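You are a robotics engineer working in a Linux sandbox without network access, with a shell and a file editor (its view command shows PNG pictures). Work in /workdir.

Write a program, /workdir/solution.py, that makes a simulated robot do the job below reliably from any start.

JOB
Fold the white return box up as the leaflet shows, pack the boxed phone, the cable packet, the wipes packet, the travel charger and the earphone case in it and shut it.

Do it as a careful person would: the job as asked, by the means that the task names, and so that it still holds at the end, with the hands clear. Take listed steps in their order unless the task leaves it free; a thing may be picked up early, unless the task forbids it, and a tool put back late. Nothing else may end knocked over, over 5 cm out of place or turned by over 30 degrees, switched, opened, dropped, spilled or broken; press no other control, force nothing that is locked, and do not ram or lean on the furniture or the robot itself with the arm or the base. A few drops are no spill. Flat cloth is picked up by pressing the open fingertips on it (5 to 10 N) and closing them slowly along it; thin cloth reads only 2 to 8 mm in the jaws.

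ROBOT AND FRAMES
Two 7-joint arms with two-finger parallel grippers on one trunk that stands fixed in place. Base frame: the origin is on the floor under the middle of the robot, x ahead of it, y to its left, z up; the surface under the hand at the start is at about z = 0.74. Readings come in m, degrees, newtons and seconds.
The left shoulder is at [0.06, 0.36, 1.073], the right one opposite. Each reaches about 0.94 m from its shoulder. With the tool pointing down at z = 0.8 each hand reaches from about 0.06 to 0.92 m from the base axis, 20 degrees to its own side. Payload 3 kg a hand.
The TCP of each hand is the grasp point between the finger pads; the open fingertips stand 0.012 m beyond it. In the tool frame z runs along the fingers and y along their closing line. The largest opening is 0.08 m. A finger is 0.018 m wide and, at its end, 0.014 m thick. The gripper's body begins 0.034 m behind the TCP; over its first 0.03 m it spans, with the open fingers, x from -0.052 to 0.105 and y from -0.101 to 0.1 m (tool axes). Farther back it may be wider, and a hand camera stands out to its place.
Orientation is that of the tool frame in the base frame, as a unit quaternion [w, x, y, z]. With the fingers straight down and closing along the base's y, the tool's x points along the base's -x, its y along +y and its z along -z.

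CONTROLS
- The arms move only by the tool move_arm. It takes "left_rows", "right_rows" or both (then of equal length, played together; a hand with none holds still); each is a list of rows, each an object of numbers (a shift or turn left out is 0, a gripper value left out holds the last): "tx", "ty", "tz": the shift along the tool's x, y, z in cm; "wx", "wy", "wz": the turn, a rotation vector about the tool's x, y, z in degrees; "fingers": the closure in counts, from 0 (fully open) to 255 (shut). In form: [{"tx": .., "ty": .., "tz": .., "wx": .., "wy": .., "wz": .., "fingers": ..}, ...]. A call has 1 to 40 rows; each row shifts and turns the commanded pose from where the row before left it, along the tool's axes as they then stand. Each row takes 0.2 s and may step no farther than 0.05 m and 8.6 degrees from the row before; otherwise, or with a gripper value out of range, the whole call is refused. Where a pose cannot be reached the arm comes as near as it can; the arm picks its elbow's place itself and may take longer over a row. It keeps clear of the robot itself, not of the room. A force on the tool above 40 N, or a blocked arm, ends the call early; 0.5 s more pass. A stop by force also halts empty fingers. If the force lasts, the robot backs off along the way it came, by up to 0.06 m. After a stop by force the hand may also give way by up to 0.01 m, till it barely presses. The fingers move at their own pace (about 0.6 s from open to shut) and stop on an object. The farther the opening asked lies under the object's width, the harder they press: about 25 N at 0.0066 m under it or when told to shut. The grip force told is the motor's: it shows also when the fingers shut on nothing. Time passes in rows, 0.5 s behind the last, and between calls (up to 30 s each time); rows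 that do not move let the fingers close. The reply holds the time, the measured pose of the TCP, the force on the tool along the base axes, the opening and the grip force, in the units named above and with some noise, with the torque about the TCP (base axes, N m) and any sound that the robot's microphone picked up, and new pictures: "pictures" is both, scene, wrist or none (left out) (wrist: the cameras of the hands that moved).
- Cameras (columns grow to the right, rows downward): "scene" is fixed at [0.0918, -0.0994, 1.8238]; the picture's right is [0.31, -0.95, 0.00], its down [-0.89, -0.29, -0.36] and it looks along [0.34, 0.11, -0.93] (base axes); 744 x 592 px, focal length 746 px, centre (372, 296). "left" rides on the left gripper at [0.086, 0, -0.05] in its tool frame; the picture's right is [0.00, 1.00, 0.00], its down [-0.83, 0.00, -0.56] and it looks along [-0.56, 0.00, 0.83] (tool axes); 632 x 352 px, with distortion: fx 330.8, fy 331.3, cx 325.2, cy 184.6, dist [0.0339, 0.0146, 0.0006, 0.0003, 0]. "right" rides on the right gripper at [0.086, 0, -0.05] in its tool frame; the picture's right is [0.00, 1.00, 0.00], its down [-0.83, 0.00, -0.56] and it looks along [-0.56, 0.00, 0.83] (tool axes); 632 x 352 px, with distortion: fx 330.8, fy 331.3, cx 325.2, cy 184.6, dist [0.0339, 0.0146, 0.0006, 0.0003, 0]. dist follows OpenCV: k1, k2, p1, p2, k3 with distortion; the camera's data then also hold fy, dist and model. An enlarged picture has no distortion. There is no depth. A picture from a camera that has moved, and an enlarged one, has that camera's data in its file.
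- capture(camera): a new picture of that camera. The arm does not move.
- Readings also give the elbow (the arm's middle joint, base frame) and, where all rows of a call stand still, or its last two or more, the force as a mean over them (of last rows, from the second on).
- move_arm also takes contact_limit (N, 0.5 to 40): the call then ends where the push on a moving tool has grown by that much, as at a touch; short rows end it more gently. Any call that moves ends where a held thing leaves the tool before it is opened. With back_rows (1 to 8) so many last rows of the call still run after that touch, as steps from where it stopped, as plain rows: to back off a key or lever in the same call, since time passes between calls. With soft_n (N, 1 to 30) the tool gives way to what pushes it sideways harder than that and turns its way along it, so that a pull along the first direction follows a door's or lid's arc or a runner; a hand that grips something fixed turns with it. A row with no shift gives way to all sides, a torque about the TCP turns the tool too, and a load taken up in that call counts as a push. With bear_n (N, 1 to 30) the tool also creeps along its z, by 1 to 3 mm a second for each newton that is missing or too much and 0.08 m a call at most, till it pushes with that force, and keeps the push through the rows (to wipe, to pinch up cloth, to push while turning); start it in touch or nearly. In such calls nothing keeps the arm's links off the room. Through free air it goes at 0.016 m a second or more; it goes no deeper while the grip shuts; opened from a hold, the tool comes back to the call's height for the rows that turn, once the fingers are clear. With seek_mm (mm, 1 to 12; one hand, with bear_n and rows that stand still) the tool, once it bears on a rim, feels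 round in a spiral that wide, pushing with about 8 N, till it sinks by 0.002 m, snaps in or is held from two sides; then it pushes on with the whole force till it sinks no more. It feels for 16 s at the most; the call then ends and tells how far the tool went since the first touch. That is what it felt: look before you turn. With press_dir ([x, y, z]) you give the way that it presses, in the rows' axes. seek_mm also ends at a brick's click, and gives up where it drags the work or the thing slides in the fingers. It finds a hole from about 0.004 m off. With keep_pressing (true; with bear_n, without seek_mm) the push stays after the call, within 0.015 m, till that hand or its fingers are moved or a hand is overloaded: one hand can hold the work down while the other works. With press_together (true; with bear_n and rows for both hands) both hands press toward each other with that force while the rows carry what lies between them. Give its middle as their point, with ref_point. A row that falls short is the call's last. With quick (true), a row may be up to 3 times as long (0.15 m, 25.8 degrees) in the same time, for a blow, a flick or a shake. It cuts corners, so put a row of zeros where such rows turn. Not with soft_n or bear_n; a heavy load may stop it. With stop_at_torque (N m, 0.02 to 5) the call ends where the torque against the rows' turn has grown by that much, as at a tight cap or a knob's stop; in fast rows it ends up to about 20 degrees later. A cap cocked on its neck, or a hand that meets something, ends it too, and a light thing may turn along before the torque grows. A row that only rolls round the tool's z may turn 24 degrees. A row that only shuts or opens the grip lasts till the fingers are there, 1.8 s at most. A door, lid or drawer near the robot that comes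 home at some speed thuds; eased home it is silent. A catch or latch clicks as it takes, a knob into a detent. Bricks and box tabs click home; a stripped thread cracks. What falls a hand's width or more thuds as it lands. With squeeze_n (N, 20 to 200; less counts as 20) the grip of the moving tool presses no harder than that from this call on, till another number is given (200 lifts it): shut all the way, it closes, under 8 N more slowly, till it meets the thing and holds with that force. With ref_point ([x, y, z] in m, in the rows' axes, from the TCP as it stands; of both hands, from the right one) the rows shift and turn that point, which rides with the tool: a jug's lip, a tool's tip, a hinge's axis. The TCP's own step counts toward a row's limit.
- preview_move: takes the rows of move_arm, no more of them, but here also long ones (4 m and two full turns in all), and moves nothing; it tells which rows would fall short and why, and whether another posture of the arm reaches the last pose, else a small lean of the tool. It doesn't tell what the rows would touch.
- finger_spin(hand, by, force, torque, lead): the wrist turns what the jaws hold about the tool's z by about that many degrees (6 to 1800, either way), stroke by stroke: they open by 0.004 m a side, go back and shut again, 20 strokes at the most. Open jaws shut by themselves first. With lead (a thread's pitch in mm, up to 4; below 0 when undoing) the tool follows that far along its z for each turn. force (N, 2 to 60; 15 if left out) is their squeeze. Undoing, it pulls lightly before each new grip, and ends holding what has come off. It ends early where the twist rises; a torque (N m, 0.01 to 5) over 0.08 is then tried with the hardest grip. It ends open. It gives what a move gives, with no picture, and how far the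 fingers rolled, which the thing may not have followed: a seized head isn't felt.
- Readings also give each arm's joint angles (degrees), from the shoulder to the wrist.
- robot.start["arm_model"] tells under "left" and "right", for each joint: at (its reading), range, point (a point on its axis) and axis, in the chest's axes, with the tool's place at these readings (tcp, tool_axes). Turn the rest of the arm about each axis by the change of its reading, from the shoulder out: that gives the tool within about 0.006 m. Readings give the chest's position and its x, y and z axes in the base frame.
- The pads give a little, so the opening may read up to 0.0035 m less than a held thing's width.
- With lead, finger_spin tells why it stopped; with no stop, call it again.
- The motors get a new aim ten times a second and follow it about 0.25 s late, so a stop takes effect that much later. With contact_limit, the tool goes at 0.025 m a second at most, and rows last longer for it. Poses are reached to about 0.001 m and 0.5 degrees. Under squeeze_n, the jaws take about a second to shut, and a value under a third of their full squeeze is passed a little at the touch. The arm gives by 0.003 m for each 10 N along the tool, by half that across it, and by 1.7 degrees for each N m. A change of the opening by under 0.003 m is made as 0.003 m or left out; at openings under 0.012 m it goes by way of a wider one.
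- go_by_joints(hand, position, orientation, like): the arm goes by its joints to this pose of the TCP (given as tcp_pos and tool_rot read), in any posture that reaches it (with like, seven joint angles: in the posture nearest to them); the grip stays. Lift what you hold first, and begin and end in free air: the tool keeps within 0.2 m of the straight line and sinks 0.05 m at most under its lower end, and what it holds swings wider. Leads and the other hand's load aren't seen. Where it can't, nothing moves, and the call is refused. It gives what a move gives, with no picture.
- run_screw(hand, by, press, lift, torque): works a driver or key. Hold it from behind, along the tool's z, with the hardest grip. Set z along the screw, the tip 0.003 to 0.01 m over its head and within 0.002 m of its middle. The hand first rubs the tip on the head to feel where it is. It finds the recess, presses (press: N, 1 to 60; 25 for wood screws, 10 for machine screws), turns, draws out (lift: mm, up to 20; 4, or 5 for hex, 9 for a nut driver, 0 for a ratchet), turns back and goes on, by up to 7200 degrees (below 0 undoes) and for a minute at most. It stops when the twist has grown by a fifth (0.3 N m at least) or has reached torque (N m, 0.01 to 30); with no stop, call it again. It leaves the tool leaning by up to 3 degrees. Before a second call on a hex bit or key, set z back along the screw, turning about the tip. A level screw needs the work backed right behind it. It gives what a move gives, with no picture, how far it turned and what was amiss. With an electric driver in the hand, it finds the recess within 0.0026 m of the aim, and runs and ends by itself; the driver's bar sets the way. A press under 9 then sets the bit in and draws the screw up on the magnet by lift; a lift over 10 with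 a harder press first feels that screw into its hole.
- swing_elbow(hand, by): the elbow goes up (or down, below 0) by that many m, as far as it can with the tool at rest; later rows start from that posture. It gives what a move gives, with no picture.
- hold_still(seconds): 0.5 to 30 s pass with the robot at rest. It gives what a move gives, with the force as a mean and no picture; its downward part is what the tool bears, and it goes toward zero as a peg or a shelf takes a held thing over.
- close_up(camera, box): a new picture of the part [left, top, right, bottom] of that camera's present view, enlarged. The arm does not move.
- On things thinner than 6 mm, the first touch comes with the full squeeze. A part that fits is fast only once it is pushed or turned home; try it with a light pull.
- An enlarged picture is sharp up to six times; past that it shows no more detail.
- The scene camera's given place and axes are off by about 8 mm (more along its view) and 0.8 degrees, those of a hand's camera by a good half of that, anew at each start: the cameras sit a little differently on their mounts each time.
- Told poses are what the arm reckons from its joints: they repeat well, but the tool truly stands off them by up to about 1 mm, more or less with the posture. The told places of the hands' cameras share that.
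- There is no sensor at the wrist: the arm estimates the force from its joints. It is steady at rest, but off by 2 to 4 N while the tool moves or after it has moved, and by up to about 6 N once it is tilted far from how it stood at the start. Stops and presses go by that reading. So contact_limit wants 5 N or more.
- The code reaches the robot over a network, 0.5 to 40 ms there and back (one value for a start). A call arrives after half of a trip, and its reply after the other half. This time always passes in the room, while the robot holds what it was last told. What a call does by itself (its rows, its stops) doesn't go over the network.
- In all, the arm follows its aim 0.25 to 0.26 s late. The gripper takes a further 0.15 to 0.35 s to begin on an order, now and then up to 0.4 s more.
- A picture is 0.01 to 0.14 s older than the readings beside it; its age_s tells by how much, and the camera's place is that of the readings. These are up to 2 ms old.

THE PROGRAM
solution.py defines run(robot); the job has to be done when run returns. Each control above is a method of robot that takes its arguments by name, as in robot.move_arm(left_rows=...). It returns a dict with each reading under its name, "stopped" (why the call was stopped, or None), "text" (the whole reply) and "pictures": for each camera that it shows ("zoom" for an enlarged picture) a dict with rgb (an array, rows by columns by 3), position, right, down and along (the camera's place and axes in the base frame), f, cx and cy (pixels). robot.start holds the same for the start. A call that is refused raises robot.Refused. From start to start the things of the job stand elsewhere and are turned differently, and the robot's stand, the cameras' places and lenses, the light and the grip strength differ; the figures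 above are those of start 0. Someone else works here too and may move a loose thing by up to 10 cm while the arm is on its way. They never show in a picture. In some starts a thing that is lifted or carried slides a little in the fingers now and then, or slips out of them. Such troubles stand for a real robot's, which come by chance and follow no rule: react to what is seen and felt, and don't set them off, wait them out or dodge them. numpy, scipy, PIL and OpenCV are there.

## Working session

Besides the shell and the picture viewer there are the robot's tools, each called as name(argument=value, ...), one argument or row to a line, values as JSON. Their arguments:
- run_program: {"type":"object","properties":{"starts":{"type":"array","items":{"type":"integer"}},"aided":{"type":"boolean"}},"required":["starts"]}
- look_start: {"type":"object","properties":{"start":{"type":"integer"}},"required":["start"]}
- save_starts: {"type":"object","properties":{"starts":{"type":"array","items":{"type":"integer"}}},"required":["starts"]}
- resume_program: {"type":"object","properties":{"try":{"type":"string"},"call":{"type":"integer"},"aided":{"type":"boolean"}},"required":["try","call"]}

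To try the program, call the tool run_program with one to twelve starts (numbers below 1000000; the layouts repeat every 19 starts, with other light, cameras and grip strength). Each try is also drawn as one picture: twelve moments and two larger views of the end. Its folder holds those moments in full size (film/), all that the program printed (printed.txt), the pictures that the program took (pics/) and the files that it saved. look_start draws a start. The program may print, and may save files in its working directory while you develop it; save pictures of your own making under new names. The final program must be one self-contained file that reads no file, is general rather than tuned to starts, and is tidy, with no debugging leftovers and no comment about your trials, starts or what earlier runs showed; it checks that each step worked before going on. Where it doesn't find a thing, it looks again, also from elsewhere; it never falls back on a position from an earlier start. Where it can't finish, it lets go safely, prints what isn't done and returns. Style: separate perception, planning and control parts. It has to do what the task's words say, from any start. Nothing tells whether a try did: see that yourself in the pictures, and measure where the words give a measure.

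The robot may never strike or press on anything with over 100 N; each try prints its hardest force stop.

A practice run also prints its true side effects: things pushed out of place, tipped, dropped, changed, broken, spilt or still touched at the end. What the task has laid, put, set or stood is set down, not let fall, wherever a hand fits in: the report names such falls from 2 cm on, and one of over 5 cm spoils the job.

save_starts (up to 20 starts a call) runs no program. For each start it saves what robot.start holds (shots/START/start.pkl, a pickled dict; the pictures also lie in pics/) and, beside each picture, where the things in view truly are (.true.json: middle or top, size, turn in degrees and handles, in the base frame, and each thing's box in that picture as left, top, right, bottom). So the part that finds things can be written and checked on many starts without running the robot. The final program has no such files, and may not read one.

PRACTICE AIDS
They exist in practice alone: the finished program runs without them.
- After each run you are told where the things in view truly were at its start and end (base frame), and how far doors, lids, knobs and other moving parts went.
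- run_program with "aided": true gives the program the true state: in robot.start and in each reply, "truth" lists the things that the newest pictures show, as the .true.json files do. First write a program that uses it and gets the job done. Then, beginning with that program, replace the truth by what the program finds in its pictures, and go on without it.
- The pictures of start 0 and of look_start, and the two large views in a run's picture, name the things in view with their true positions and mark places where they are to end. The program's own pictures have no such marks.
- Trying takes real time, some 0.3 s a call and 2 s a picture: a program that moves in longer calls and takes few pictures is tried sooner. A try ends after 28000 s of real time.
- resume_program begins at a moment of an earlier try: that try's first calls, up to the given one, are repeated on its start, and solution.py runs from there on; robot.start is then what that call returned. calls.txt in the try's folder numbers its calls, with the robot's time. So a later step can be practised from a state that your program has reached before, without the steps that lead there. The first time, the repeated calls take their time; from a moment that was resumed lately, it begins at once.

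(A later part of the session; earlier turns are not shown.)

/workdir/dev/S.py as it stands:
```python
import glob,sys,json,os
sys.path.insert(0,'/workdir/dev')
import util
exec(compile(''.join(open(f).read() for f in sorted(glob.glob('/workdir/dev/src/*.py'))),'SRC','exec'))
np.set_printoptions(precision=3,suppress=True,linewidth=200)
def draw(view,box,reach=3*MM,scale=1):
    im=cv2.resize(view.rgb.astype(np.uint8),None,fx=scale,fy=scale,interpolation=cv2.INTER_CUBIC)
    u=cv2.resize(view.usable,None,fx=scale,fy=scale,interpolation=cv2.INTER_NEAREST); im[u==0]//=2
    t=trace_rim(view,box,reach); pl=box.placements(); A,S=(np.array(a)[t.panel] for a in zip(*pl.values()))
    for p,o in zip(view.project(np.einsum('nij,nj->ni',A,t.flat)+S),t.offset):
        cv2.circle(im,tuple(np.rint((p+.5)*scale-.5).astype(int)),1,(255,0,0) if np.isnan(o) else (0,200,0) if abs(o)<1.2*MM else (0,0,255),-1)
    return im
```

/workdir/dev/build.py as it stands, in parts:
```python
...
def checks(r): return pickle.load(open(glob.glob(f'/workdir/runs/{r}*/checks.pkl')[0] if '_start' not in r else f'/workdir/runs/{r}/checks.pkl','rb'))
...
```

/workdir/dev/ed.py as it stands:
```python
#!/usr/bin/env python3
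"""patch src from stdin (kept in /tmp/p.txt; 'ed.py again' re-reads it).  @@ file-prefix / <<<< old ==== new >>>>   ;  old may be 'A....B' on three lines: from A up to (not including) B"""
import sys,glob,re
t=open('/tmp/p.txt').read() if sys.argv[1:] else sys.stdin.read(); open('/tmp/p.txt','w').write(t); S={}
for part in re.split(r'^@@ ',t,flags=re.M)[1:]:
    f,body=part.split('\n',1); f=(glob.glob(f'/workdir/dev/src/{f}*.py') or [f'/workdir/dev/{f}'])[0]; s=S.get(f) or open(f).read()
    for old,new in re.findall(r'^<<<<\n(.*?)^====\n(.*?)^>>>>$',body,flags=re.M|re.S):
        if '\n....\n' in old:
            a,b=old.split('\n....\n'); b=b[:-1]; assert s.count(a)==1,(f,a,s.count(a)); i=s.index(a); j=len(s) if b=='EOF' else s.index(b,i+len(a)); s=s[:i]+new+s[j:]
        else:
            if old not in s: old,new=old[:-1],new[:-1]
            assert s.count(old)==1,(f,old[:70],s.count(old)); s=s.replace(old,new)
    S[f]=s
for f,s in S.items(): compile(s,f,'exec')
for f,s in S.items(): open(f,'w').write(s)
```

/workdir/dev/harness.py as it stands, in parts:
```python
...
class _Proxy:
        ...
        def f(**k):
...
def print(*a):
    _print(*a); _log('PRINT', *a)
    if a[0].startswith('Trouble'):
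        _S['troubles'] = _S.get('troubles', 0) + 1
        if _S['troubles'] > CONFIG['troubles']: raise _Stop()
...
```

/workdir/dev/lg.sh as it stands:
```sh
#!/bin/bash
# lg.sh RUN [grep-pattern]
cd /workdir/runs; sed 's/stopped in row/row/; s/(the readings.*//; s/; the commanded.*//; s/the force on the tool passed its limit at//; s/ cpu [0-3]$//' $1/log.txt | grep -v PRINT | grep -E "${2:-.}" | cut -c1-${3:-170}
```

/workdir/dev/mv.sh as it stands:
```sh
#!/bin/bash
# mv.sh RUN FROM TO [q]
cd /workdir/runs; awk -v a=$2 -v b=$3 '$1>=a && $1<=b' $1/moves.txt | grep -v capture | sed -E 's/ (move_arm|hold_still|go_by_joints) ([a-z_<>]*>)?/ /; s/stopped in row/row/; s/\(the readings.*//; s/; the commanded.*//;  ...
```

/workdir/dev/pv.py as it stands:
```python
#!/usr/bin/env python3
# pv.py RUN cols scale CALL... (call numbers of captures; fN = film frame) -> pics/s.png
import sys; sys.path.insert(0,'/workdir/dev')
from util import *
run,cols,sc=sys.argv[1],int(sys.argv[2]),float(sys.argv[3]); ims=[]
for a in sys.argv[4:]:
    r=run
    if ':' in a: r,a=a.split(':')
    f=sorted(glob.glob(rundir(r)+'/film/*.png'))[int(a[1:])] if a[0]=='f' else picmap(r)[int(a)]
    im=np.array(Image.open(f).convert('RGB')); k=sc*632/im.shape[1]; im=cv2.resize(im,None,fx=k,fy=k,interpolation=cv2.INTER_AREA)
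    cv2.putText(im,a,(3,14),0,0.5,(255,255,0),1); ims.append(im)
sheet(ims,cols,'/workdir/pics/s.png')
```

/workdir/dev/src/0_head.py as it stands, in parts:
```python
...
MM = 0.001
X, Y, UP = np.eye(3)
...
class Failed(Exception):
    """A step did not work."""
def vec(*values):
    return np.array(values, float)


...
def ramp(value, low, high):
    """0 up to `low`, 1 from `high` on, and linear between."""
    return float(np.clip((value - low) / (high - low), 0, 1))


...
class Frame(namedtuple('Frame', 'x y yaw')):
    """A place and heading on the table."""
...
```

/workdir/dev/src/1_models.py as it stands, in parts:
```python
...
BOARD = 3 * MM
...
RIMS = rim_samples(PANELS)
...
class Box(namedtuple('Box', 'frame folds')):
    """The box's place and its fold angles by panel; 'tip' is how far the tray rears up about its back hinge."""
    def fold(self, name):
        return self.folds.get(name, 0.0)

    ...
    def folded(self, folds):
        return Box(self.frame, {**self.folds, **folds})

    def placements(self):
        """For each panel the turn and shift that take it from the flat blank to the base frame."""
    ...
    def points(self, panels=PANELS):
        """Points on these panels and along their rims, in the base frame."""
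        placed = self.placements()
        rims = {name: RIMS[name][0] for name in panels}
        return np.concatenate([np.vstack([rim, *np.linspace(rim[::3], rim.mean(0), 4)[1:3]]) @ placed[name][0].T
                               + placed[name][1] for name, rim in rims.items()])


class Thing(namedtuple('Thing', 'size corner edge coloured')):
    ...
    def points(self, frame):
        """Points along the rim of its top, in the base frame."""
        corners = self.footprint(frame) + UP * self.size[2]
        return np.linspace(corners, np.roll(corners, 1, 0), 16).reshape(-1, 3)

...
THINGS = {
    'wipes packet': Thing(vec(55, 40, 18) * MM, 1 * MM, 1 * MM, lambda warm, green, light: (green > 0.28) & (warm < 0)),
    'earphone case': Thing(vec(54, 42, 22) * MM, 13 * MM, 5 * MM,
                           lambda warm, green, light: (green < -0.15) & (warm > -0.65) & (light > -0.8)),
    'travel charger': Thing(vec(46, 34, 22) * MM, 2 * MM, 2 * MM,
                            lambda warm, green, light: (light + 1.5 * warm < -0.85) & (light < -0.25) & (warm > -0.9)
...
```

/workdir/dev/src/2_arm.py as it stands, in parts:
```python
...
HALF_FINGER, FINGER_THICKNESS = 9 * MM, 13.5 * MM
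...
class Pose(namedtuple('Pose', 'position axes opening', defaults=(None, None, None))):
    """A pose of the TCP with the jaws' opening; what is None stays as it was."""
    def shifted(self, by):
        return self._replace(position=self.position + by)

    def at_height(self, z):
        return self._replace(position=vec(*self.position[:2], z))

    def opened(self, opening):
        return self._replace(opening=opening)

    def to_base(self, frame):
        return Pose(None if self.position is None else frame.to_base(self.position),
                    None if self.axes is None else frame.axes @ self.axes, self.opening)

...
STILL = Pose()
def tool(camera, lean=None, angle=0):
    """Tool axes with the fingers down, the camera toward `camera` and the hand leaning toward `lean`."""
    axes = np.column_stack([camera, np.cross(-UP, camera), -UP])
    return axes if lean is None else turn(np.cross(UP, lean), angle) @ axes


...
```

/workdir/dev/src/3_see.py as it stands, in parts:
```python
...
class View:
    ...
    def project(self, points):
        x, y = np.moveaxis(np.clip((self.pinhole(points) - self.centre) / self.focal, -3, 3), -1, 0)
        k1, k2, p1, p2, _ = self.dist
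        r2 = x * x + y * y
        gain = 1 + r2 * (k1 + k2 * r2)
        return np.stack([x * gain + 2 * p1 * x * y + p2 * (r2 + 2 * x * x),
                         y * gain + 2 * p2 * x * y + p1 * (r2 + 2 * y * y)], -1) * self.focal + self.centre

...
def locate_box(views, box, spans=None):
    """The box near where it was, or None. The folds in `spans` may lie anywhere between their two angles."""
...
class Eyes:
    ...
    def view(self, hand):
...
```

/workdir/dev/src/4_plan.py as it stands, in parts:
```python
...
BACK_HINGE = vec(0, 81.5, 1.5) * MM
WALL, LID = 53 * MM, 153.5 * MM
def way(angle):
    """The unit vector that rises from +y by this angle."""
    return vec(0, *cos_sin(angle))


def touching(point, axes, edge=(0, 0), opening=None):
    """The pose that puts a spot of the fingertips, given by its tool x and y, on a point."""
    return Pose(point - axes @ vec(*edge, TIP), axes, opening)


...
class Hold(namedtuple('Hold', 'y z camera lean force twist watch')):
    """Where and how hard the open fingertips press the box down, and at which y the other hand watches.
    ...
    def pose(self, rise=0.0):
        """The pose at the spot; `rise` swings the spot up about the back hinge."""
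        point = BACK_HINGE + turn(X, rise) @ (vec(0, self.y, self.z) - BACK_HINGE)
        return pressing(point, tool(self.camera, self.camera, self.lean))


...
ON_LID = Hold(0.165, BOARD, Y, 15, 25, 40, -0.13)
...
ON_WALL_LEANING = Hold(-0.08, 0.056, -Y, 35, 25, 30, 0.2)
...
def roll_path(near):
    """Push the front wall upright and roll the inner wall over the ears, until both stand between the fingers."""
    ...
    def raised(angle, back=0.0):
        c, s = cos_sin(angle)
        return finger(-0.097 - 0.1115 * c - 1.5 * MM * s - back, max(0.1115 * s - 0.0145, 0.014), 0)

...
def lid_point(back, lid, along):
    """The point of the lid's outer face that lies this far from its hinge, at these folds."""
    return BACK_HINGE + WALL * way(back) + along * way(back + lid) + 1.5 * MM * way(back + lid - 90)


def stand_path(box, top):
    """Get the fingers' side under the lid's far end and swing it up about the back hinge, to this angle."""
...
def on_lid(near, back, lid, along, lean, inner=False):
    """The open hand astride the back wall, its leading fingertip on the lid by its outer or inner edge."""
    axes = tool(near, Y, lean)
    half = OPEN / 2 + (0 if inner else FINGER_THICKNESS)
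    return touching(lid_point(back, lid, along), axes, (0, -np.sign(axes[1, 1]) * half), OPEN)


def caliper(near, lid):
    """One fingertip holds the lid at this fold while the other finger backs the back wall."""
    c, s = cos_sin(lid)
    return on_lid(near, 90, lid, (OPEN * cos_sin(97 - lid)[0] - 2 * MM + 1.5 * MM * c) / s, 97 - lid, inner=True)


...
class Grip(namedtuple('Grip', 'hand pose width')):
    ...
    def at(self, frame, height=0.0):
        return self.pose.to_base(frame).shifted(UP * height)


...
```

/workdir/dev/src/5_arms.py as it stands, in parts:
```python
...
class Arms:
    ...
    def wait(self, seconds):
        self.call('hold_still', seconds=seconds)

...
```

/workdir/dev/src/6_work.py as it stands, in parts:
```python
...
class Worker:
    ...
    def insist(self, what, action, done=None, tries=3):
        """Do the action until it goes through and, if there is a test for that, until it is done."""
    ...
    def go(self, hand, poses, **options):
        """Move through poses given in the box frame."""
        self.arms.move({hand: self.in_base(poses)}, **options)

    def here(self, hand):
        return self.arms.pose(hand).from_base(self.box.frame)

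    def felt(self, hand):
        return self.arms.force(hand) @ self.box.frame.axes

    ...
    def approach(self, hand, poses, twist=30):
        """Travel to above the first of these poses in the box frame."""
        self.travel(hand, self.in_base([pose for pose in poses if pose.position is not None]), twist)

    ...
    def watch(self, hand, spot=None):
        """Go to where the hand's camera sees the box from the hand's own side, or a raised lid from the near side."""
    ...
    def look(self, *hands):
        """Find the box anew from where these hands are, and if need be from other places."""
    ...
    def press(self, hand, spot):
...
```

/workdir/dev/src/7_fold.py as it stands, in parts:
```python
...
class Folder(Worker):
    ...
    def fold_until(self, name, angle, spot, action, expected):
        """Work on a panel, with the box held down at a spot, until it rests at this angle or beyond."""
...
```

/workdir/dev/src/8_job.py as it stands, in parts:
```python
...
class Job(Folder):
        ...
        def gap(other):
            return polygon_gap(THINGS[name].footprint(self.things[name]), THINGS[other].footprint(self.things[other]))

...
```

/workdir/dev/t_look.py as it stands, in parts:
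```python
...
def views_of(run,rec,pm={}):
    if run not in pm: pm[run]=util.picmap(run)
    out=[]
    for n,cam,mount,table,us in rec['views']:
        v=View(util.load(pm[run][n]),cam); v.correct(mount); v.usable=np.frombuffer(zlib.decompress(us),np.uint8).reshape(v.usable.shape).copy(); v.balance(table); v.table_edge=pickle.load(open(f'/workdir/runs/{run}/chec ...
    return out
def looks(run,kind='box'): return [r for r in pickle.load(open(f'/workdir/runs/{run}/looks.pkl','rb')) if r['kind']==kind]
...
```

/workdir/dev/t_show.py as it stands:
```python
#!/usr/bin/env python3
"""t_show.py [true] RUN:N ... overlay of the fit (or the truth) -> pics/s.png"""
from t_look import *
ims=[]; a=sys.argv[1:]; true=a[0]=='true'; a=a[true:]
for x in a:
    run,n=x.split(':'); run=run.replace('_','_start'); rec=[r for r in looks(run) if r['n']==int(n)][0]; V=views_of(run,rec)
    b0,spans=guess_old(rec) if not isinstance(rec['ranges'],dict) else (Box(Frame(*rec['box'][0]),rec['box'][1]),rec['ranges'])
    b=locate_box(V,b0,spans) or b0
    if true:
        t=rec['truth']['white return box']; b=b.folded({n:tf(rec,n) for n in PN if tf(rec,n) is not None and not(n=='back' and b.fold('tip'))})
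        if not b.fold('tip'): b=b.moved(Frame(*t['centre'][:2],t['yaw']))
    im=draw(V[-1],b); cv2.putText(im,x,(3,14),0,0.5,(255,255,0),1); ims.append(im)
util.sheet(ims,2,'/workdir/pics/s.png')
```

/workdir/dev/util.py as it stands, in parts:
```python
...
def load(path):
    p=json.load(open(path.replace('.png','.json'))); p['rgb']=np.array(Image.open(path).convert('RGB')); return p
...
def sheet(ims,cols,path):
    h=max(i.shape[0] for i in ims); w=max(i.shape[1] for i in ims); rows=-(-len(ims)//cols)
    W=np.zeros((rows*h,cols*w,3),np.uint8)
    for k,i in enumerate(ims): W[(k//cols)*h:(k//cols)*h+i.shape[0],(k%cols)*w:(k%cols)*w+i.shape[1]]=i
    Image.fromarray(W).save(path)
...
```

```bash
cd /workdir; sed -n 301,410p dev/src/3_see.py; cd dev; python3 pv.py 053_start2 2 0.8 577 053_start9:608 053_start17:548 053_start16:578
```

```text
            if found > max(25, 0.4 * due):
                return guess.folded({name: box.fold(name) for name in loose})
    return None


# ---- the table and the leaflet ----

def find_room(views):
    step = 0.004
    grid = ground_grid(0.15, 1.1, -0.95, 0.8, step)
    brown = np.any([view.at(view.brown * view.usable, view.project(grid)) for view in views], 0)
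    brown = cv2.morphologyEx(brown.astype(np.uint8), cv2.MORPH_OPEN, np.ones((3, 3), np.uint8))
    _, labels, stats, _ = cv2.connectedComponentsWithStats(brown)
    brown = (brown > 0) & (stats[labels, cv2.CC_STAT_AREA] > 0.01 / step ** 2)
    if not brown.any():
        raise Failed('the table is not in sight')
    xs, ys = grid[:, 0, 0], grid[0, :, 1]
    rows, columns = brown[brown.any(1)], brown[:, brown.any(0)]
    near = np.percentile(xs[columns.argmax(0)], 20)
    right = np.percentile(ys[rows.argmax(1)], 30)
    left = np.percentile(ys[::-1][rows[:, ::-1].argmax(1)], 70)
    across = np.linspace(-0.2, 0.2, 21)
    paper = [(0.008, y, 0) for y in across]
    bare = [(-0.008, y, 0) for y in across] + [(0.004, k * y, 0) for k in (1, -1) for y in (0.22, 0.23, 0.24)]
    leaflet = best_frame(views, np.array(paper), np.array(bare), np.arange(near + 0.34, near + 0.65, step),
                         np.arange(-0.45, 0.35, step), np.arange(-16, 16.1, 1))
    return Room(near, right, left, leaflet)


# ---- the things: a rounded block is fitted to each blob of the right colour ----

Sighting = namedtuple('Sighting', 'frame misfit whole')
WAYS = np.column_stack(cos_sin(np.arange(0, 360, 10)))


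def fit_thing(view, thing, outline, height):
    """Fit the thing, lying at this height, to how far a blob's outline reaches in each direction."""
    tips = outline[(outline @ WAYS.T).argmax(0)]
    reach = (tips * WAYS).sum(1) + 0.5
    cut = view.at(cv2.erode(view.usable, np.ones((7, 7), np.uint8)), tips) == 0
    core = thing.core() + UP * height

    def errors(values):
        x, y, yaw, blur = values
        points = Frame(x, y, yaw).to_base(core)
        scale = view.focal[0] / np.maximum((points - view.position) @ view.axes[:, 2], 0.01)
        error = (view.project(points) @ WAYS.T + thing.edge * scale[:, None]).max(0) - blur - reach
        return np.append(np.where(cut, np.minimum(error, 0), error) / scale.mean() / MM, 2 * blur)

    middle = view.ground(outline, height + thing.size[2] / 2).mean(0)
    best = min((least_squares(errors, [*middle[:2], yaw, 0], x_scale=[MM, MM, 2, 1], loss='soft_l1', max_nfev=25)
                for yaw in (0, 45, 90, 135)), key=lambda fit: fit.cost)
    return Sighting(Frame(*best.x[:3]), np.abs(best.fun).sum() / max(1, (~cut).sum()) * MM, 1 - cut.mean())


def sight_thing(view, name, allowed, height=0.0):
    """The best sighting of the thing at a place that is `allowed`, or None."""
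    thing = THINGS[name]
    mask = thing.coloured(*np.moveaxis(view.tint, -1, 0)) * view.usable
    mask = cv2.morphologyEx(mask, cv2.MORPH_CLOSE, np.ones((3, 3), np.uint8))
    mask = cv2.morphologyEx(mask, cv2.MORPH_OPEN, np.ones((3, 3), np.uint8))
    sightings = []
    for contour in cv2.findContours(mask, cv2.RETR_EXTERNAL, cv2.CHAIN_APPROX_NONE)[0]:
        hull = cv2.convexHull(contour)
        if cv2.contourArea(contour) < max(60, 0.55 * cv2.contourArea(hull)):
            continue
        ground = view.ground(hull, height + thing.size[2])
        share = cv2.contourArea(ground[:, :2].astype(np.float32)) / np.prod(thing.size[:2])
        if 0.3 < share < 3 and allowed(ground.mean(0)):
            sightings.append(fit_thing(view, thing, hull[:, 0].astype(float), height))
    sightings = [s for s in sightings if s.misfit < 2.5 * MM and s.whole > 0.3]
    return min(sightings, key=lambda s: s.misfit / s.whole, default=None)


class Eyes:
    """The two hand cameras, with what has been learnt of their mounts and their colours."""

    def __init__(self, arms):
        self.arms = arms
        self.mounts = {hand: np.zeros(6) for hand in HANDS}
        self.table, self.table_edge = {}, -np.inf

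    def view(self, hand):
        view = View(self.arms.picture(hand), hand, self.arms.pose(hand).opening)
        view.correct(self.mounts[hand])
        view.table_edge = self.table_edge
        view.hide_arm(self.arms.posture(OTHER[hand]), self.arms.pose(OTHER[hand]))
        if hand in self.table:
            view.balance(self.table[hand])
        return view

    def learn_colours(self, views):
        for hand in HANDS:
            self.table[hand] = table_colour([view for view in views if view.camera == hand])
        for view in views:
            view.balance(self.table[view.camera])

    def find_blank(self, views):
        """The flat blank, wherever it lies on the table, or None. The cameras' mounts are fitted along."""
        box = search_box(views, Box(Frame(0.55, 0, 0), {}), np.arange(0.3, 0.9, 0.008), np.arange(-0.4, 0.35, 0.008),
                         np.arange(0, 360, 3.0))
        box = fit_box(views, box, (12 * MM, 5 * MM, 2 * MM), mounts=self.mounts)
        found, due = support(views, box, reach=3 * MM)
        return box if found > max(100, 0.4 * due) else None

    def calibrate(self, views, box):
        """Fit the cameras' mounts to views of the flat blank from several sides; None if they do not agree."""
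        box = fit_box(views, box, (12 * MM, 5 * MM, 2 * MM, 1.5 * MM), mounts=self.mounts)
        shares = [np.divide(*np.add(support([view], box, reach=3 * MM), 10)) for view in views]
        return box if min(shares) > 0.35 else None
```

View /workdir/pics/s.png

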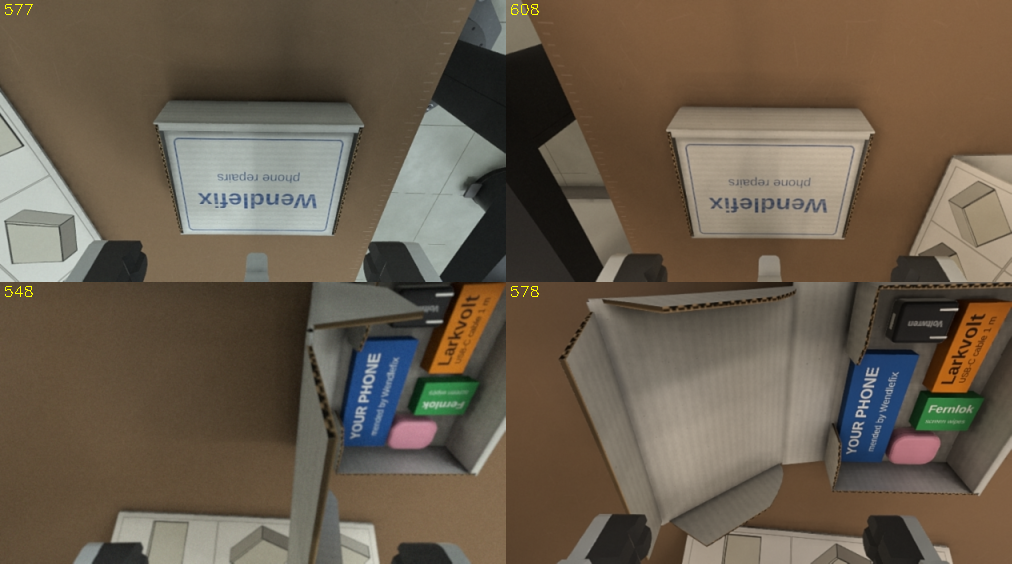

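```bash
cd /workdir/dev; for x in 3:104:113 3:126:134 13:96:112 2:66:76; do IFS=: read a b c <<< $x; echo "-- $a"; ./mv.sh 053_start$a $b $c | grep -v swing | cut -c1-120; done; for s in 2 3 6 7 9 13 16 17; do ./lg.sh 053_start$s "look (lift|bend)|!" 200 | grep -v "lock_\|shut" | sed -E 's/.*\*([a-z+-]+) ([0-9-]+\/[0-9-]+).*/\1 \2/; s/.*! .*row ([0-9]+) \((.).*/STOP\1\2/' | tr '\n' ';'; echo; done
```

```text
-- 3
104 t127.4 press r [-0.2 -2.8 18.8] F[-0 -2 -0] w79.9
105 t128.3 press r [-0.3 -3.2 17.6] F[3 2 13] w79.9
106 t129.2 press r [-0.3 -3.1 17.5] F[4 2 24] w79.9
109 t132.0 lift l [122.4 -65.1 34.3] F[1 -1 1] w79.6
110 t133.3 lift l [122.1 -64.5 14.6] F[-1 -1 6] w79.6
111 t134.7 lift l [114.4 -64.6 14.3] F[6 -2 8] w79.9
112 t135.4 lift l [114.2 -64.6 14.2] F[13 -4 10] w79.9
113 t136.6 lift l [113.4 -64.6 14.2] F[1 -0 2] w79.6 row 4 (right hand):  40 N
-- 3
126 t150.0 press r [-0.4 -2.5 19.4] F[1 0 0] w79.9
127 t150.9 press r [-0.6 -2.9 17.4] F[1 -0 12] w79.9
128 t152.1 press r [-0.6 -2.9 17.2] F[4 4 26] w79.9
131 t154.8 lift l [122.7 -64.8 34.1] F[1 0 0] w79.6
132 t156.1 lift l [122.5 -64.8 14.7] F[1 -2 6] w79.6
133 t157.5 lift l [114.6 -64.5 14.2] F[6 -2 6] w79.9
134 t158.2 lift l [114.4 -64.4 14.1] F[14 -3 8] w79.9
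-- 13
98 t119.4 lift l [122.4 -65.0 34.3] F[0 0 1] w80.0
99 t120.7 lift l [122.0 -64.8 14.2] F[-1 -1 6] w80.0
100 t122.0 lift l [114.5 -65.0 14.0] F[5 -3 8] w80.0
101 t122.7 lift l [114.3 -64.9 14.0] F[12 -2 9] w80.0
102 t124.6 lift l [111.0 -64.9 28.3] F[0 0 0] w80.0 row 7 (right hand):  40 N
103 t125.3 let_go l [111.0 -65.3 28.1] F[0 -0 -0] w80.0
104 t126.6 rise l [110.6 -65.5 75.1] F[0 -0 -1] w80.0
105 t127.3 let_go r [-1.5 -2.6 18.3] F[2 0 1] w80.0
106 t128.4 rise r [-1.6 -2.0 70.3] F[0 -1 -2] w80.0
-- 2
69 t83.4 shift_blank l [-117.2 295.8 63.8] F[-1 -3 0] w0.0 | r [118.7 -152.6 63.7] F[1 1 2] w0.0
70 t84.5 shift_blank l [-118.0 295.6 18.7] F[-2 -3 -0] w0.0 | r [118.6 -152.8 18.9] F[0 0 2] w0.0
71 t85.8 shift_blank l [-117.5 295.7 13.7] F[-3 -1 -1] w0.0 | r [118.3 -152.9 13.4] F[0 -0 2] w0.0
72 t87.3 shift_blank l [-111.4 290.1 13.6] F[-1 -3 -1] w0.0 | r [113.0 -147.1 13.4] F[-0 -1 1] w0.0
73 t89.4 shift_blank l [-97.0 268.0 13.7] F[-2 -2 -2] w0.0 | r [96.5 -183.3 13.6] F[0 0 0] w0.0
74 t90.2 shift_blank l [-115.8 294.0 13.4] F[-1 -2 -0] w0.0 | r [115.9 -151.1 13.6] F[-1 1 1] w0.0
75 t91.2 shift_blank l [-116.4 294.2 63.4] F[-2 -2 -1] w0.0 | r [115.9 -151.1 63.5] F[-1 0 1] w0.0
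76 t92.2 rise l [-116.3 294.9 75.1] F[-0 -2 -1] w0.0
STOP6l;STOP4l;side- 19/19;side+ 19/19;side+ 85/86;side- 86/87;inner 16/12;flap 20/19;wing- 17/17;wing- 88/88;wing+ 10/10;wing+ 87/87;flap 61/59;
STOP4r;side+ 16/18;side- 9/10;side- 86/86;side+ 88/88;inner 15/13;
side+ 18/16;side- 9/9;side- 85/86;side+ 87/88;inner 15/13;flap 18/18;wing+ 18/18;wing+ 87/87;wing- 16/18;wing- 87/87;flap 60/59;
side+ 18/17;side- 20/19;side- 85/86;side+ 87/88;inner 15/12;
side+ 16/17;side- 19/19;side- 86/86;side+ 87/88;inner 19/14;flap 20/20;wing+ 15/16;wing+ 88/89;wing- 17/17;wing- 85/86;flap 60/60;STOP25r;
STOP7r;side+ 16/17;side- 9/10;side- 86/86;STOP12l;side+ 88/89;inner 15/13;
STOP4r;side+ 18/18;side- 18/18;side- 85/86;side+ 87/88;inner 17/12;flap 20/19;wing+ 17/18;wing+ 88/89;wing- 16/16;wing- 85/86;flap 60/60;
side+ 21/20;side- 9/9;side- 24/24;side- 85/86;side+ 87/88;inner 14/12;flap 20/20;wing+ 20/20;wing+ 88/88;wing- 10/11;wing- 87/87;flap 60/60;
```

```bash
cd /workdir/runs; for s in 2 3 6 7 9 13 16 17; do grep -E "fold_sides>bend>wait" 053_start$s/moves.txt | sed -E 's/ q\[[^]]*\]//g; s/.*wait//; s/ w[0-9.]+//g' | tr '\n' ';'; echo; done; ../dev/mv.sh 053_start13 150 160 | grep bend; ../dev/lg.sh 053_start9 . 140 | sed -n '/== pack the travel/,/== pack the cable/p'
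```

```text
 l [0.1 159.6 16.7] F[-5 -1 19] | r [25.8 20.4 36.6] F[1 -2 13]  ; l [0.9 159.9 16.7] F[-4 -1 19] | r [-23.8 20.5 34.8] F[-6 -3 13]  ;
 l [-25.6 19.6 36.5] F[-3 -1 11] | r [-0.2 160.0 16.7] F[3 2 21]  ; l [23.1 19.8 33.9] F[8 1 10] | r [-1.2 159.6 16.8] F[3 2 21]  ;
 l [-25.5 20.0 36.9] F[-5 -1 12] | r [0.0 159.3 16.9] F[3 2 22]  ; l [22.8 20.5 34.6] F[5 -1 11] | r [-1.0 159.8 16.9] F[2 2 22]  ;
 l [-25.5 19.9 37.1] F[-3 -2 11] | r [0.2 159.5 16.6] F[3 1 24]  ; l [24.1 20.8 34.8] F[6 -2 11] | r [-0.1 159.4 16.6] F[2 1 23]  ;
 l [-25.1 19.4 36.2] F[-4 -2 14] | r [-0.3 159.6 16.6] F[3 2 22]  ; l [23.9 20.2 33.9] F[5 0 12] | r [-0.6 160.0 16.6] F[3 2 22]  ;
 l [-26.0 20.3 36.1] F[-4 -3 13] | r [-0.2 159.2 16.9] F[3 2 24]  ; l [23.8 19.4 34.0] F[7 -3 12] | r [-0.3 159.6 16.9] F[4 2 23]  ;
 l [-26.2 20.0 36.7] F[-2 -3 13] | r [-0.0 159.5 16.7] F[3 -0 22]  ; l [23.4 19.9 34.6] F[6 -1 14] | r [-0.7 159.9 16.8] F[2 -0 21]  ;
 l [-25.7 19.6 36.8] F[-4 -2 11] | r [0.0 159.6 16.6] F[3 2 23]  ; l [23.7 20.0 33.6] F[7 -0 11] | r [-0.1 159.6 16.6] F[2 2 22]  ;
153 t185.2 bend l [-122.4 20.4 15.7] F[-1 0 0] w80.0
154 t188.1 bend l [-29.4 20.4 40.3] F[-9 -3 20] w80.0
156 t196.3 bend l [-93.6 19.7 85.6] F[-2 -0 -1] w80.0
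433 t637 == pack the travel charger
441 t678 sight move_thing travel charger err[0.7 0.4] -0.1 whole 1.00 true in box [154.5 371.7 11.0] 19.2
445 t683 put travel charger right [0.36 -0.34 19.94] -> [0.42 -0.37 14.20] lean 15
451 t690 sight put travel charger err[1.1 0.3] -0.6 whole 1.00 true in box [102.8 400.4 11.0] 14.2
461 t707 sight move_thing travel charger err[0.5 0.6] -0.0 whole 1.00 true in box [102.8 400.4 11.0] 14.2
465 t712 put travel charger right [0.42 -0.37 14.98] -> [0.44 0.01 270.76] lean 0
466 t718 ! pack>move_thing>put row 25 (right hand): the held thing left the tool
475 t731 sight move_thing travel charger None true in box [174.4 69.4 11.0] -15.8
481 t737 sight sight travel charger None true in box [174.4 69.4 11.0] -15.8
481 t737 sight sight travel charger None true in box [174.4 69.4 11.0] -15.8
485 t739 sight sight travel charger err[0.4 -0.9] 0.5 whole 1.00 true in box [174.4 69.4 11.0] -15.8
485 t739 sight sight travel charger err[-0.7 -1.4] -0.6 whole 1.00 true in box [174.4 69.4 11.0] -15.8
491 t753 sight move_thing travel charger err[0.0 -0.5] -0.4 whole 1.00 true in box [174.4 69.4 11.0] -15.8
495 t758 put travel charger right [0.34 -0.04 164.59] -> [0.49 -0.37 165.52] lean 0
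501 t771 sight put travel charger err[0.4 -0.4] 0.6 whole 1.00 true in box [26.8 401.4 11.0] -14.8
507 t778 sight move_thing travel charger err[0.3 -1.8] -1.8 whole 1.00 true in box [26.8 401.4 11.0] -14.8
511 t784 put travel charger right [0.49 -0.37 164.20] -> [0.44 0.01 270.76] lean 0
514 t788 look move_thing moved 0 err[-0.6 1.0] 0.7 
519 t796 sight put travel charger None true in box [71.8 21.1 14.0] -88.7
525 t802 sight sight travel charger err[-2.3 -1.4] -2.1 whole 1.00 true in box [71.8 21.1 14.0] -88.7
525 t802 sight sight travel charger err[166.9 111.5] -22.6 whole 0.36 true in box [71.8 21.1 14.0] -88.7
525 t802 == pack the cable packet
```

```bash
cd /workdir/dev; python3 ed.py <<'EOF'
@@ 4
<<<<
ON_FLOOR = Hold(0, BOARD, Y, 25, 26, 55, -0.13)
ON_REAR_FLOOR = Hold(0.04, BOARD, Y, 25, 26, 55, -0.13)
====
ON_FLOOR = Hold(0, BOARD, Y, 25, 22, 55, -0.13)
ON_REAR_FLOOR = Hold(0.04, BOARD, Y, 25, 24, 55, -0.13)
>>>>
<<<<
    root = lid_point(box.fold('back'), box.fold('lid'), LID)
....
def crease_path(folds):
====
    root = lid_point(box.fold('back'), box.fold('lid'), LID)
    slope = box.fold('back') + box.fold('lid') + box.fold('flap')
    upright = slope > 60  # an upright flap would catch behind the hand's body, unless the hand leans away from it
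    end = (root if upright else root + 0.0445 * way(slope)) - BACK_HINGE
    radius, first = np.linalg.norm(end), np.degrees(np.arctan2(end[2], end[1]))

    def arc(angle, inward=0.0):
        lean = 12 + (22 if upright else 6) * (1 - ramp(angle, 30, 70))
        point = BACK_HINGE + (radius - inward) * way(angle)
        below = min(0.022 - 0.009 * upright * (1 - ramp(angle, 45, 75)), point[2] - 0.009)
        return touching(point - below * way(90 - lean), tool(Y, Y, lean), (-HALF_FINGER, 0), 0.06)

    start = arc(first).shifted(Y * 0.018)
    rise = [arc(angle, 4 * MM * (1 - ramp(angle, 20, 50))) for angle in np.linspace(first + 3, top, 16)]
    return [start.at_height(start.position[2] + 0.08), start, arc(first), arc(first, 4 * MM)] + rise


>>>>
EOF
cat > /tmp/t.py <<'EOF'
import sys; sys.path.insert(0,'/workdir/dev')
from S import *
F=Frame(0,0,0)
for b0,l0 in((22,9),(19,11)):
  box=Box(F,{'back':b0,'lid':l0,'flap':60,('wing',1):88,('wing',-1):88})
  path=stand_path(box,90)
  for lid in (l0,25):
    out=[]
    for i,p in enumerate(path):
        pb=p.to_base(F); 
        b=b0
        if i>2:
            for b in np.arange(b0-15,100,.5):
                r=F.to_base(lid_point(b,lid,LID)); loc=(r-pb.position)@pb.axes
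                if loc[0]<-HALF_FINGER: break
        bx=box.folded({'back':b,'lid':lid if i>2 else l0}); pl=bx.placements()['flap']
        pts=np.array([(x,y,.0015) for x in np.linspace(-.08,.08,17) for y in np.linspace(.305,.3325,5)])@pl[0].T+pl[1]
        out.append('%d:%.0f'%(b,pb.gap(pts)*1000))
    print(b0,lid,' '.join(out))
hold=ON_WALL_LEANING.pose().to_base(F)
for b in (90,85,80):
  out=[]
  for l in (25,35,40,45):
    t=lid_point(90,l,.132); lid=min(np.arange(0,90,.5),key=lambda a:abs(np.cross((lid_point(b,a,.132)-lid_point(b,a,0))[1:],(t-lid_point(b,a,0))[1:])))
    for fl in (45,60):
        bx=Box(F,{'back':b,'lid':lid,'flap':fl}); out.append('%d/%d:%.0f'%(lid,fl,hold.gap(bx.points(['flap']))*1000))
  print(b,out)
EOF
python3 /tmp/t.py
```

```text
22 9 22:26 22:16 22:6 23:2 25:5 29:6 33:8 37:9 41:10 45:10 48:10 52:10 56:10 60:10 64:10 68:12 72:14 76:17 80:17 84:18
22 25 22:26 22:16 22:6 10:7 13:10 17:11 21:13 25:14 28:13 32:14 36:15 40:15 44:16 48:16 52:16 56:17 60:18 64:17 68:17 72:18
19 11 19:26 19:16 19:6 20:1 22:4 26:6 30:7 34:9 38:10 42:11 46:11 50:10 54:10 58:10 62:10 66:12 70:15 74:17 78:18 82:18
19 25 19:26 19:16 19:6 9:6 11:9 15:11 19:12 23:13 27:14 31:14 35:14 39:14 43:14 48:16 52:16 56:17 60:17 64:17 68:17 72:18
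90 ['25/45:72', '25/60:63', '35/45:39', '35/60:32', '40/45:23', '40/60:17', '45/45:7', '45/60:2']
85 ['32/45:69', '32/60:60', '41/45:38', '41/60:31', '46/45:22', '46/60:16', '51/45:6', '51/60:1']
80 ['38/45:67', '38/60:59', '48/45:36', '48/60:30', '52/45:22', '52/60:16', '57/45:7', '57/60:2']/tmp/t.py:24: DeprecationWarning: Arrays of 2-dimensional vectors are deprecated. Use arrays of 3-dimensional vectors instead. (deprecated in NumPy 2.0)
  t=lid_point(90,l,.132); lid=min(np.arange(0,90,.5),key=lambda a:abs(np.cross((lid_point(b,a,.132)-lid_point(b,a,0))[1:],(t-lid_point(b,a,0))[1:])))
```

```bash
cd /workdir/dev; python3 - <<'EOF'
import pickle
for s in (6,16,9,2):
    L=pickle.load(open(f'/workdir/runs/053_start{s}/looks.pkl','rb')); o=[]
    for r in L:
        if r['kind']=='box' and r['found'] and 'lid' in r['found'][1] and 'lid' in (r['ranges'] or {}):
            t=r['truth']; f=r['found'][1]
            o.append('%d lid %.0f/%.0f(%d) back %.0f/%.0f(%d)'%(r['n'],f['lid'],t['white return box lid']['now'],r['n']-t['white return box lid']['n'],f['back'],t['white return box back wall']['now'],r['n']-t['white return box back wall']['n']))
    print(s,'; '.join(o[:8]))
EOF
python3 t_show.py 053_6:492 053_16:557
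```

```text
6 324 lid 9/9(0) back 22/-0(8); 329 lid 10/9(0) back 22/-0(13); 331 lid 10/9(0) back 21/22(0); 492 lid 16/8(0) back 21/22(4); 495 lid 16/8(2) back 21/22(7); 501 lid 15/8(8) back 21/22(13); 514 lid 22/21(0) back 11/22(26); 517 lid 20/21(2) back 12/22(29)
16 379 lid 13/14(0) back 18/-0(16); 384 lid 13/14(0) back 19/-0(21); 386 lid 13/14(0) back 18/18(0); 557 lid 17/11(0) back 20/19(4); 560 lid 17/11(2) back 20/19(7); 566 lid 18/11(8) back 19/19(13); 579 lid 90/28(0) back 87/19(26); 584 lid 87/28(4) back 88/19(31)
9 335 lid 8/9(0) back 23/-0(8); 340 lid 8/9(0) back 23/-0(13); 342 lid 9/9(0) back 22/22(0); 567 lid 10/8(0) back 23/24(5); 570 lid 9/8(2) back 24/24(8); 576 lid 8/8(8) back 25/24(14); 591 lid 18/20(2) back 34/24(29); 608 lid 93/92(0) back 90/90(0)
2 372 lid 10/10(0) back 21/-0(8); 377 lid 10/10(0) back 21/-0(13); 379 lid 10/10(0) back 21/21(0); 536 lid 15/9(0) back 19/23(3); 539 lid 12/9(2) back 21/23(6); 545 lid 11/9(8) back 22/23(12); 560 lid 22/20(2) back 30/23(27); 577 lid 93/94(0) back 91/88(0)
```

View /workdir/pics/s.png

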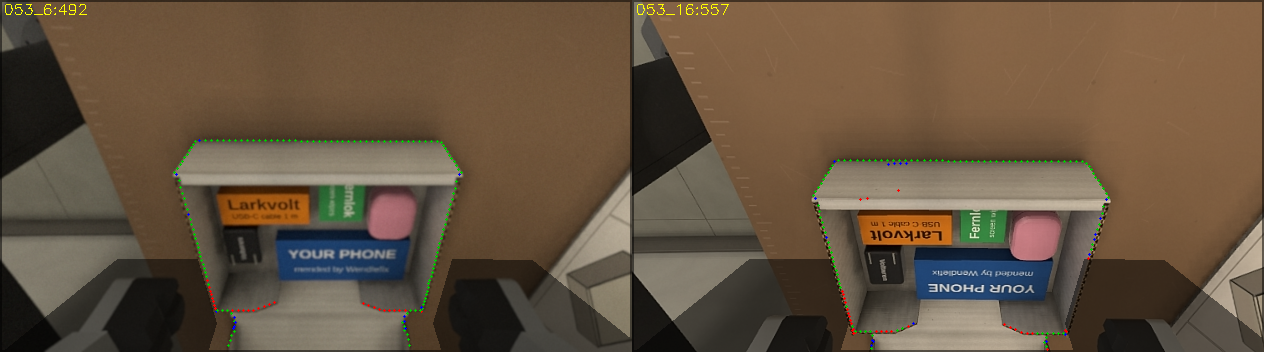

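```bash
cd /workdir/dev; python3 ed.py <<'EOF'
@@ 6
<<<<
        place, camera = (-0.13 * Y, -Y) if hand == self.front_hand else ((spot.watch if spot else 0.2) * Y, Y)
        if hand == self.lid_hand and slope > 12:
            place, camera = (0.29 if slope < 45 else 0.16) * Y + 0.04 * self.near, self.near
====
        place, camera = (-0.13 * Y, -Y) if hand == self.front_hand else ((spot.watch if spot else 0.2) * Y, Y)
        if hand == self.lid_hand and slope > 12:
            place, camera = (spot.watch if spot else 0.18) * Y + 0.04 * self.near, self.near
>>>>
<<<<
        spot, box = spot or self.held, self.box.folded(self.expected)
====
        spot, box = spot or self.held, self.box.folded(self.expected)
>>>>
@@ 4
<<<<
ON_WALL_LEANING = Hold(-0.08, 0.056, -Y, 35, 25, 30, 0.2)
====
ON_WALL_LEANING = Hold(-0.08, 0.056, -Y, 35, 25, 30, 0.18)
>>>>
@@ 3
<<<<
def search_box(views, box, xs, ys, yaws):
====
def board_share(views, box, panel):
    """How much of a panel, where the model has it, shows as board."""
    points = box.points([panel])[len(RIMS[panel][0]):]
    seen = [view.at(view.board, pixels)[view.at(view.usable, pixels) > 0] for view in views for pixels in [view.project(points)]]
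    return np.concatenate([[False], *seen]).mean()


def search_box(views, box, xs, ys, yaws):
>>>>
@@ 7
<<<<
    def lock_front_wall(self):
....
    def raise_lid(self):
====
    def lock_front_wall(self):
        """Roll the inner wall over the ears, pinch the two walls until the tabs are over their slots, and press."""
        def seat(hand, clicks):
            aim = vec(0, -0.079, 0.016)
            for _ in range(9):
                self.go(hand, [Pose(aim)], step=2 * MM)
                self.arms.wait(1)
                if self.arms.clicks >= clicks:
                    return True
                force = self.felt(hand)
                aim = aim + vec(force[0] / 6000, 0, -np.clip((35 - np.linalg.norm(force)) / 3000, 0, 3 * MM))
            return False

        def action(hand):
            path, clicks, give = roll_path(self.near), self.arms.clicks + 2, 1.7 * MM
            self.approach(hand, path)
            self.go(hand, path[:2])
            self.go(hand, path[2:], squeeze_n=35)
            self.arms.wait(3)
            for width in np.array(PINCH_WIDTHS) * MM:
                for _ in range(3):
                    self.go(hand, [Pose(vec(0, -0.078, 0.029), None, 0.015)] + [STILL] * 3)
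                    self.go(hand, [Pose(vec(0, -0.079, 0.022), None, width - give)] + [STILL] * 6)
                    error = self.arms.pose(hand).opening - width
                    if abs(error) < 0.4 * MM:
                        break
                    give += 0.8 * error
                if seat(hand, clicks):
                    self.box, self.expected = self.box.folded(LOCKED), {}
                    break
            self.go(hand, [STILL.opened(0.04), STILL, STILL])

        self.fold_until('front', LOCKED['front'], ON_LID, action, {'front': 55, 'inner': 90})

>>>>
<<<<
LOCKED = {
====
PINCH_WIDTHS = 9.9, 10.3, 9.6, 9.9, 10.8  # mm between the jaws at which the tabs may meet their slots
SHUT = {'back': 90, 'lid': 90, 'flap': 90}
LOCKED = {
>>>>
<<<<
    def crease_lid(self):
....
        self.go(hand, swing)
====
    def crease_lid(self):
        """Stand the lid up and bend it forward, so that it stays half raised."""
        hand = self.hold(ON_WALL_LEANING)
        path = stand_path(self.box, 90) + crease_path((90, lid) for lid in np.linspace(5, 43, 7))
        self.approach(hand, path)
        self.expected = {'back': 33, 'lid': 19}
        self.go(hand, path)
        self.arms.wait(3)
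        self.go(hand, crease_path([(90, 35), (90, 25), (75, 22), (60, 22), (45, 20), (30, 20)]))
        self.go(hand, [self.here(hand).shifted(vec(0, 0.04, 0.04))])
        self.watch(hand)
        self.look(hand)

    def tuck_lid(self):
        """Lower the lid with one hand while the other bends the flap in behind the front wall."""
        front, hand, near = self.front_hand, self.hold(ON_WALL_LEANING), self.near
        back, lid = min(30, self.box.fold('back')), self.box.fold('lid')
        swing = [on_lid(near, b, max(lid, 15 + b / 6), 0.135, 35) for b in np.linspace(back, 90, 8)]
        swing += [on_lid(near, 90, *values) for values in ((36, 0.12, 36), (41, 0.1, 40), (45, 0.085, 45))]
        first = swing[0].shifted(Y * 0.03)
        self.approach(hand, [first] + swing + [caliper(near, lid) for lid in (50, 93, 50)] + swing[-1:])
        self.go(hand, [first.shifted(UP * 0.04), first])
        self.expected = {'back': 36, 'lid': 45}
        self.go(hand, swing)
>>>>
<<<<
        self.box = self.box.folded({'flap': 90})
....
EOF
====
        self.go(hand, [self.here(hand).at_height(0.15)])
        self.check_shut()

    def check_shut(self):
        """See from the front that the lid has stayed down."""
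        self.arms.wait(3)
        self.watch(self.front_hand)
        views = [self.eyes.view(self.front_hand)]
        box = locate_box(views, self.box.folded(SHUT), {'back': (78, 98), 'lid': (78, 100)})
        if not (box and box.fold('back') + box.fold('lid') > 173 and board_share(views, box, 'lid') > 0.7):
            raise Failed('the lid has sprung open')
        self.box, self.expected = box, {}

    def shut(self):
        self.insist('creasing the lid', self.crease_lid)
        self.insist('shutting the lid', self.tuck_lid)
>>>>
EOF
tail -45 src/7_fold.py | head -30; cat t_look.py | head -30
```

```text
bash: ====: command not found
bash: syntax error near unexpected token `hand,'
bash: `        self.go(hand, [self.here(hand).at_height(0.15)])'
```

```bash
cd /workdir/dev; cat ed.py; grep -c "PINCH_WIDTHS\|board_share\|0.18" src/*.py; tail -5 /tmp/p.txt
```

```text
#!/usr/bin/env python3
"""patch src from stdin (kept in /tmp/p.txt; 'ed.py again' re-reads it).  @@ file-prefix / <<<< old ==== new >>>>   ;  old may be 'A....B' on three lines: from A up to (not including) B"""
import sys,glob,re
t=open('/tmp/p.txt').read() if sys.argv[1:] else sys.stdin.read(); open('/tmp/p.txt','w').write(t); S={}
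for part in re.split(r'^@@ ',t,flags=re.M)[1:]:
    f,body=part.split('\n',1); f=(glob.glob(f'/workdir/dev/src/{f}*.py') or [f'/workdir/dev/{f}'])[0]; s=S.get(f) or open(f).read()
    for old,new in re.findall(r'^<<<<\n(.*?)^====\n(.*?)^>>>>$',body,flags=re.M|re.S):
        if '\n....\n' in old:
            a,b=old.split('\n....\n'); b=b[:-1]; assert s.count(a)==1,(f,a,s.count(a)); i=s.index(a); j=len(s) if b=='EOF' else s.index(b,i+len(a)); s=s[:i]+new+s[j:]
        else:
            if old not in s: old,new=old[:-1],new[:-1]
            assert s.count(old)==1,(f,old[:70],s.count(old)); s=s.replace(old,new)
    S[f]=s
for f,s in S.items(): compile(s,f,'exec')
for f,s in S.items(): open(f,'w').write(s)
src/0_head.py:0
src/1_models.py:0
src/2_arm.py:0
src/3_see.py:1
src/4_plan.py:2
src/5_arms.py:0
src/6_work.py:1
src/7_fold.py:2
src/8_job.py:0
        self.go(hand, swing)
>>>>
<<<<
        self.box = self.box.folded({'flap': 90})
....
```

```bash
cd /workdir/dev; python3 ed.py <<'END'
@@ 7
<<<<
        self.box = self.box.folded({'flap': 90})
....
EOF
====
        self.go(hand, [self.here(hand).at_height(0.15)])
        self.check_shut()

    def check_shut(self):
        """See from the front that the lid has stayed down."""
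        self.arms.wait(3)
        self.watch(self.front_hand)
        views = [self.eyes.view(self.front_hand)]
        box = locate_box(views, self.box.folded(SHUT), {'back': (78, 98), 'lid': (78, 100)})
        if not (box and box.fold('back') + box.fold('lid') > 173 and board_share(views, box, 'lid') > 0.7):
            raise Failed('the lid has sprung open')
        self.box, self.expected = box, {}

    def shut(self):
        self.insist('creasing the lid', self.crease_lid)
        self.insist('shutting the lid', self.tuck_lid)
>>>>
@@ fake.py
<<<<
    G.locate_box=lambda v,b,r=():b
====
    G.locate_box=lambda v,b,r=():b; G.board_share=lambda *a:1
>>>>
END
cat t_look.py | head -24; grep -n "room_for(hands\[0\]" src/6_work.py
```

```text
#!/usr/bin/env python3
"""t_look.py RUN... : replay the box looks of old runs with the present code"""
import pickle,zlib,time,sys
from S import *
PN={('side',1):'right side',('side',-1):'left side','front':'front wall','top':'wall top','inner':'inner wall','back':'back wall','lid':'lid','flap':'lid flap',('wing',1):'right lid wing',('wing',-1):'left lid wing'}
for k,a in((1,'right'),(-1,'left')):
    for e,b in((1,'back'),(-1,'front')): PN['ear',k,e]=a+' '+b+' ear'
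short=lambda n:n if isinstance(n,str) else n[0]+''.join('+' if k>0 else '-' for k in n[1:])
def views_of(run,rec,pm={}):
    if run not in pm: pm[run]=util.picmap(run)
    out=[]
    for n,cam,mount,table,us in rec['views']:
        v=View(util.load(pm[run][n]),cam); v.correct(mount); v.usable=np.frombuffer(zlib.decompress(us),np.uint8).reshape(v.usable.shape).copy(); v.balance(table); v.table_edge=pickle.load(open(f'/workdir/runs/{run}/checks.pkl','rb'))[-1]['room'][0]; out.append(v)
    return out
def looks(run,kind='box'): return [r for r in pickle.load(open(f'/workdir/runs/{run}/looks.pkl','rb')) if r['kind']==kind]
def tf(rec,n):
    t=rec['truth'].get('white return box '+PN[n]); return t.get('now') if t else None
def err(rec,b):
    t=rec['truth']['white return box']; c=b.placements()['floor']; c=c[0]@vec(0,0,.0015)+c[1]
    return np.append(((c-t['centre'])@b.frame.axes)[:2]*1000,wrap(b.frame.yaw-t['yaw']))
def guess_old(rec):
    folds=dict(rec['box'][1]); spans={}
    for n in PN:
        t=tf(rec,n)
146:            if shift is not None and self.planner.room_for(hands[0], self.in_base([start.shifted(shift)]), other) >= 0:
```

```bash
cd /workdir/dev; grep -q "__main__" t_look.py || echo nomain; cat > /tmp/t.py <<'END'
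import sys; sys.path.insert(0,'/workdir/dev'); sys.argv=sys.argv[:1]
from t_look import *
for s,n in((2,577),(9,608),(6,492),(16,557),(17,549),(16,579)):
    run=f'053_start{s}'; r=[r for r in looks(run) if r['n']==n][0]; V=views_of(run,r)[-1:]
    b=Box(Frame(*r['box'][0]),r['box'][1]).folded(SHUT); f=locate_box(V,b,{'back':(78,98),'lid':(78,100)})
    print(s,n,f and (round(f.fold('back')),round(f.fold('lid')),board_share(V,f,'lid').round(2)))
ims=[]
for s in (2,3,6,7,9,13,16,17):
    run=f'053_start{s}'; pickle.dump(pickle.load(open(f'/workdir/runs/{run}/checks.pkl','rb'))[-1]['room'],open(f'/workdir/shots/room_{s}.pkl','wb'))
    for r in looks(run,'thing'):
        t=r['truth'].get(r['name'])
        if not t or r['n']-t['n']>1: continue
        v=views_of(run,r)[0]; px=v.project(np.array(t['centre']))
        if (not r['found'] or r['found'][2]<.6) and 30<px[0]<600 and 30<px[1]<320 and v.at(v.usable,px) and r['n']>45:
            print(s,r['n'],r['name'],r['found'] and np.round(r['found'][1:],4),px.round())
            m=THINGS[r['name']].coloured(*np.moveaxis(v.tint,-1,0)); x,y=px.astype(int); sl=np.s_[max(0,y-80):y+80,max(0,x-90):x+90]
            a=np.zeros((160,360,3),np.uint8); c=v.rgb[sl].astype(np.uint8); a[:c.shape[0],:c.shape[1]]=c; a[:c.shape[0],180:180+c.shape[1]]=(m[sl]*(100+155*v.usable[sl]))[...,None]; cv2.putText(a,'%d:%d'%(s,r['n']),(3,14),0,.5,(255,255,0),1); ims.append(a)
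util.sheet(ims[:12],3,'/workdir/pics/s.png')
END
python3 /tmp/t.py
```

```text
2 577 (91, 93, np.float64(0.88))
9 608 (90, 93, np.float64(0.95))
6 492 (97, 80, np.float64(0.23))
16 557 (98, 80, np.float64(0.19))
17 549 (95, 81, np.float64(0.22))
16 579 (97, 80, np.float64(0.18))
2 489 travel charger None [314. 167.]
2 495 travel charger None [111. 170.]
6 444 travel charger None [325. 169.]
9 519 travel charger None [334. 169.]
16 501 travel charger [0.002 0.5  ] [319. 164.]
17 463 travel charger None [332. 173.]
```

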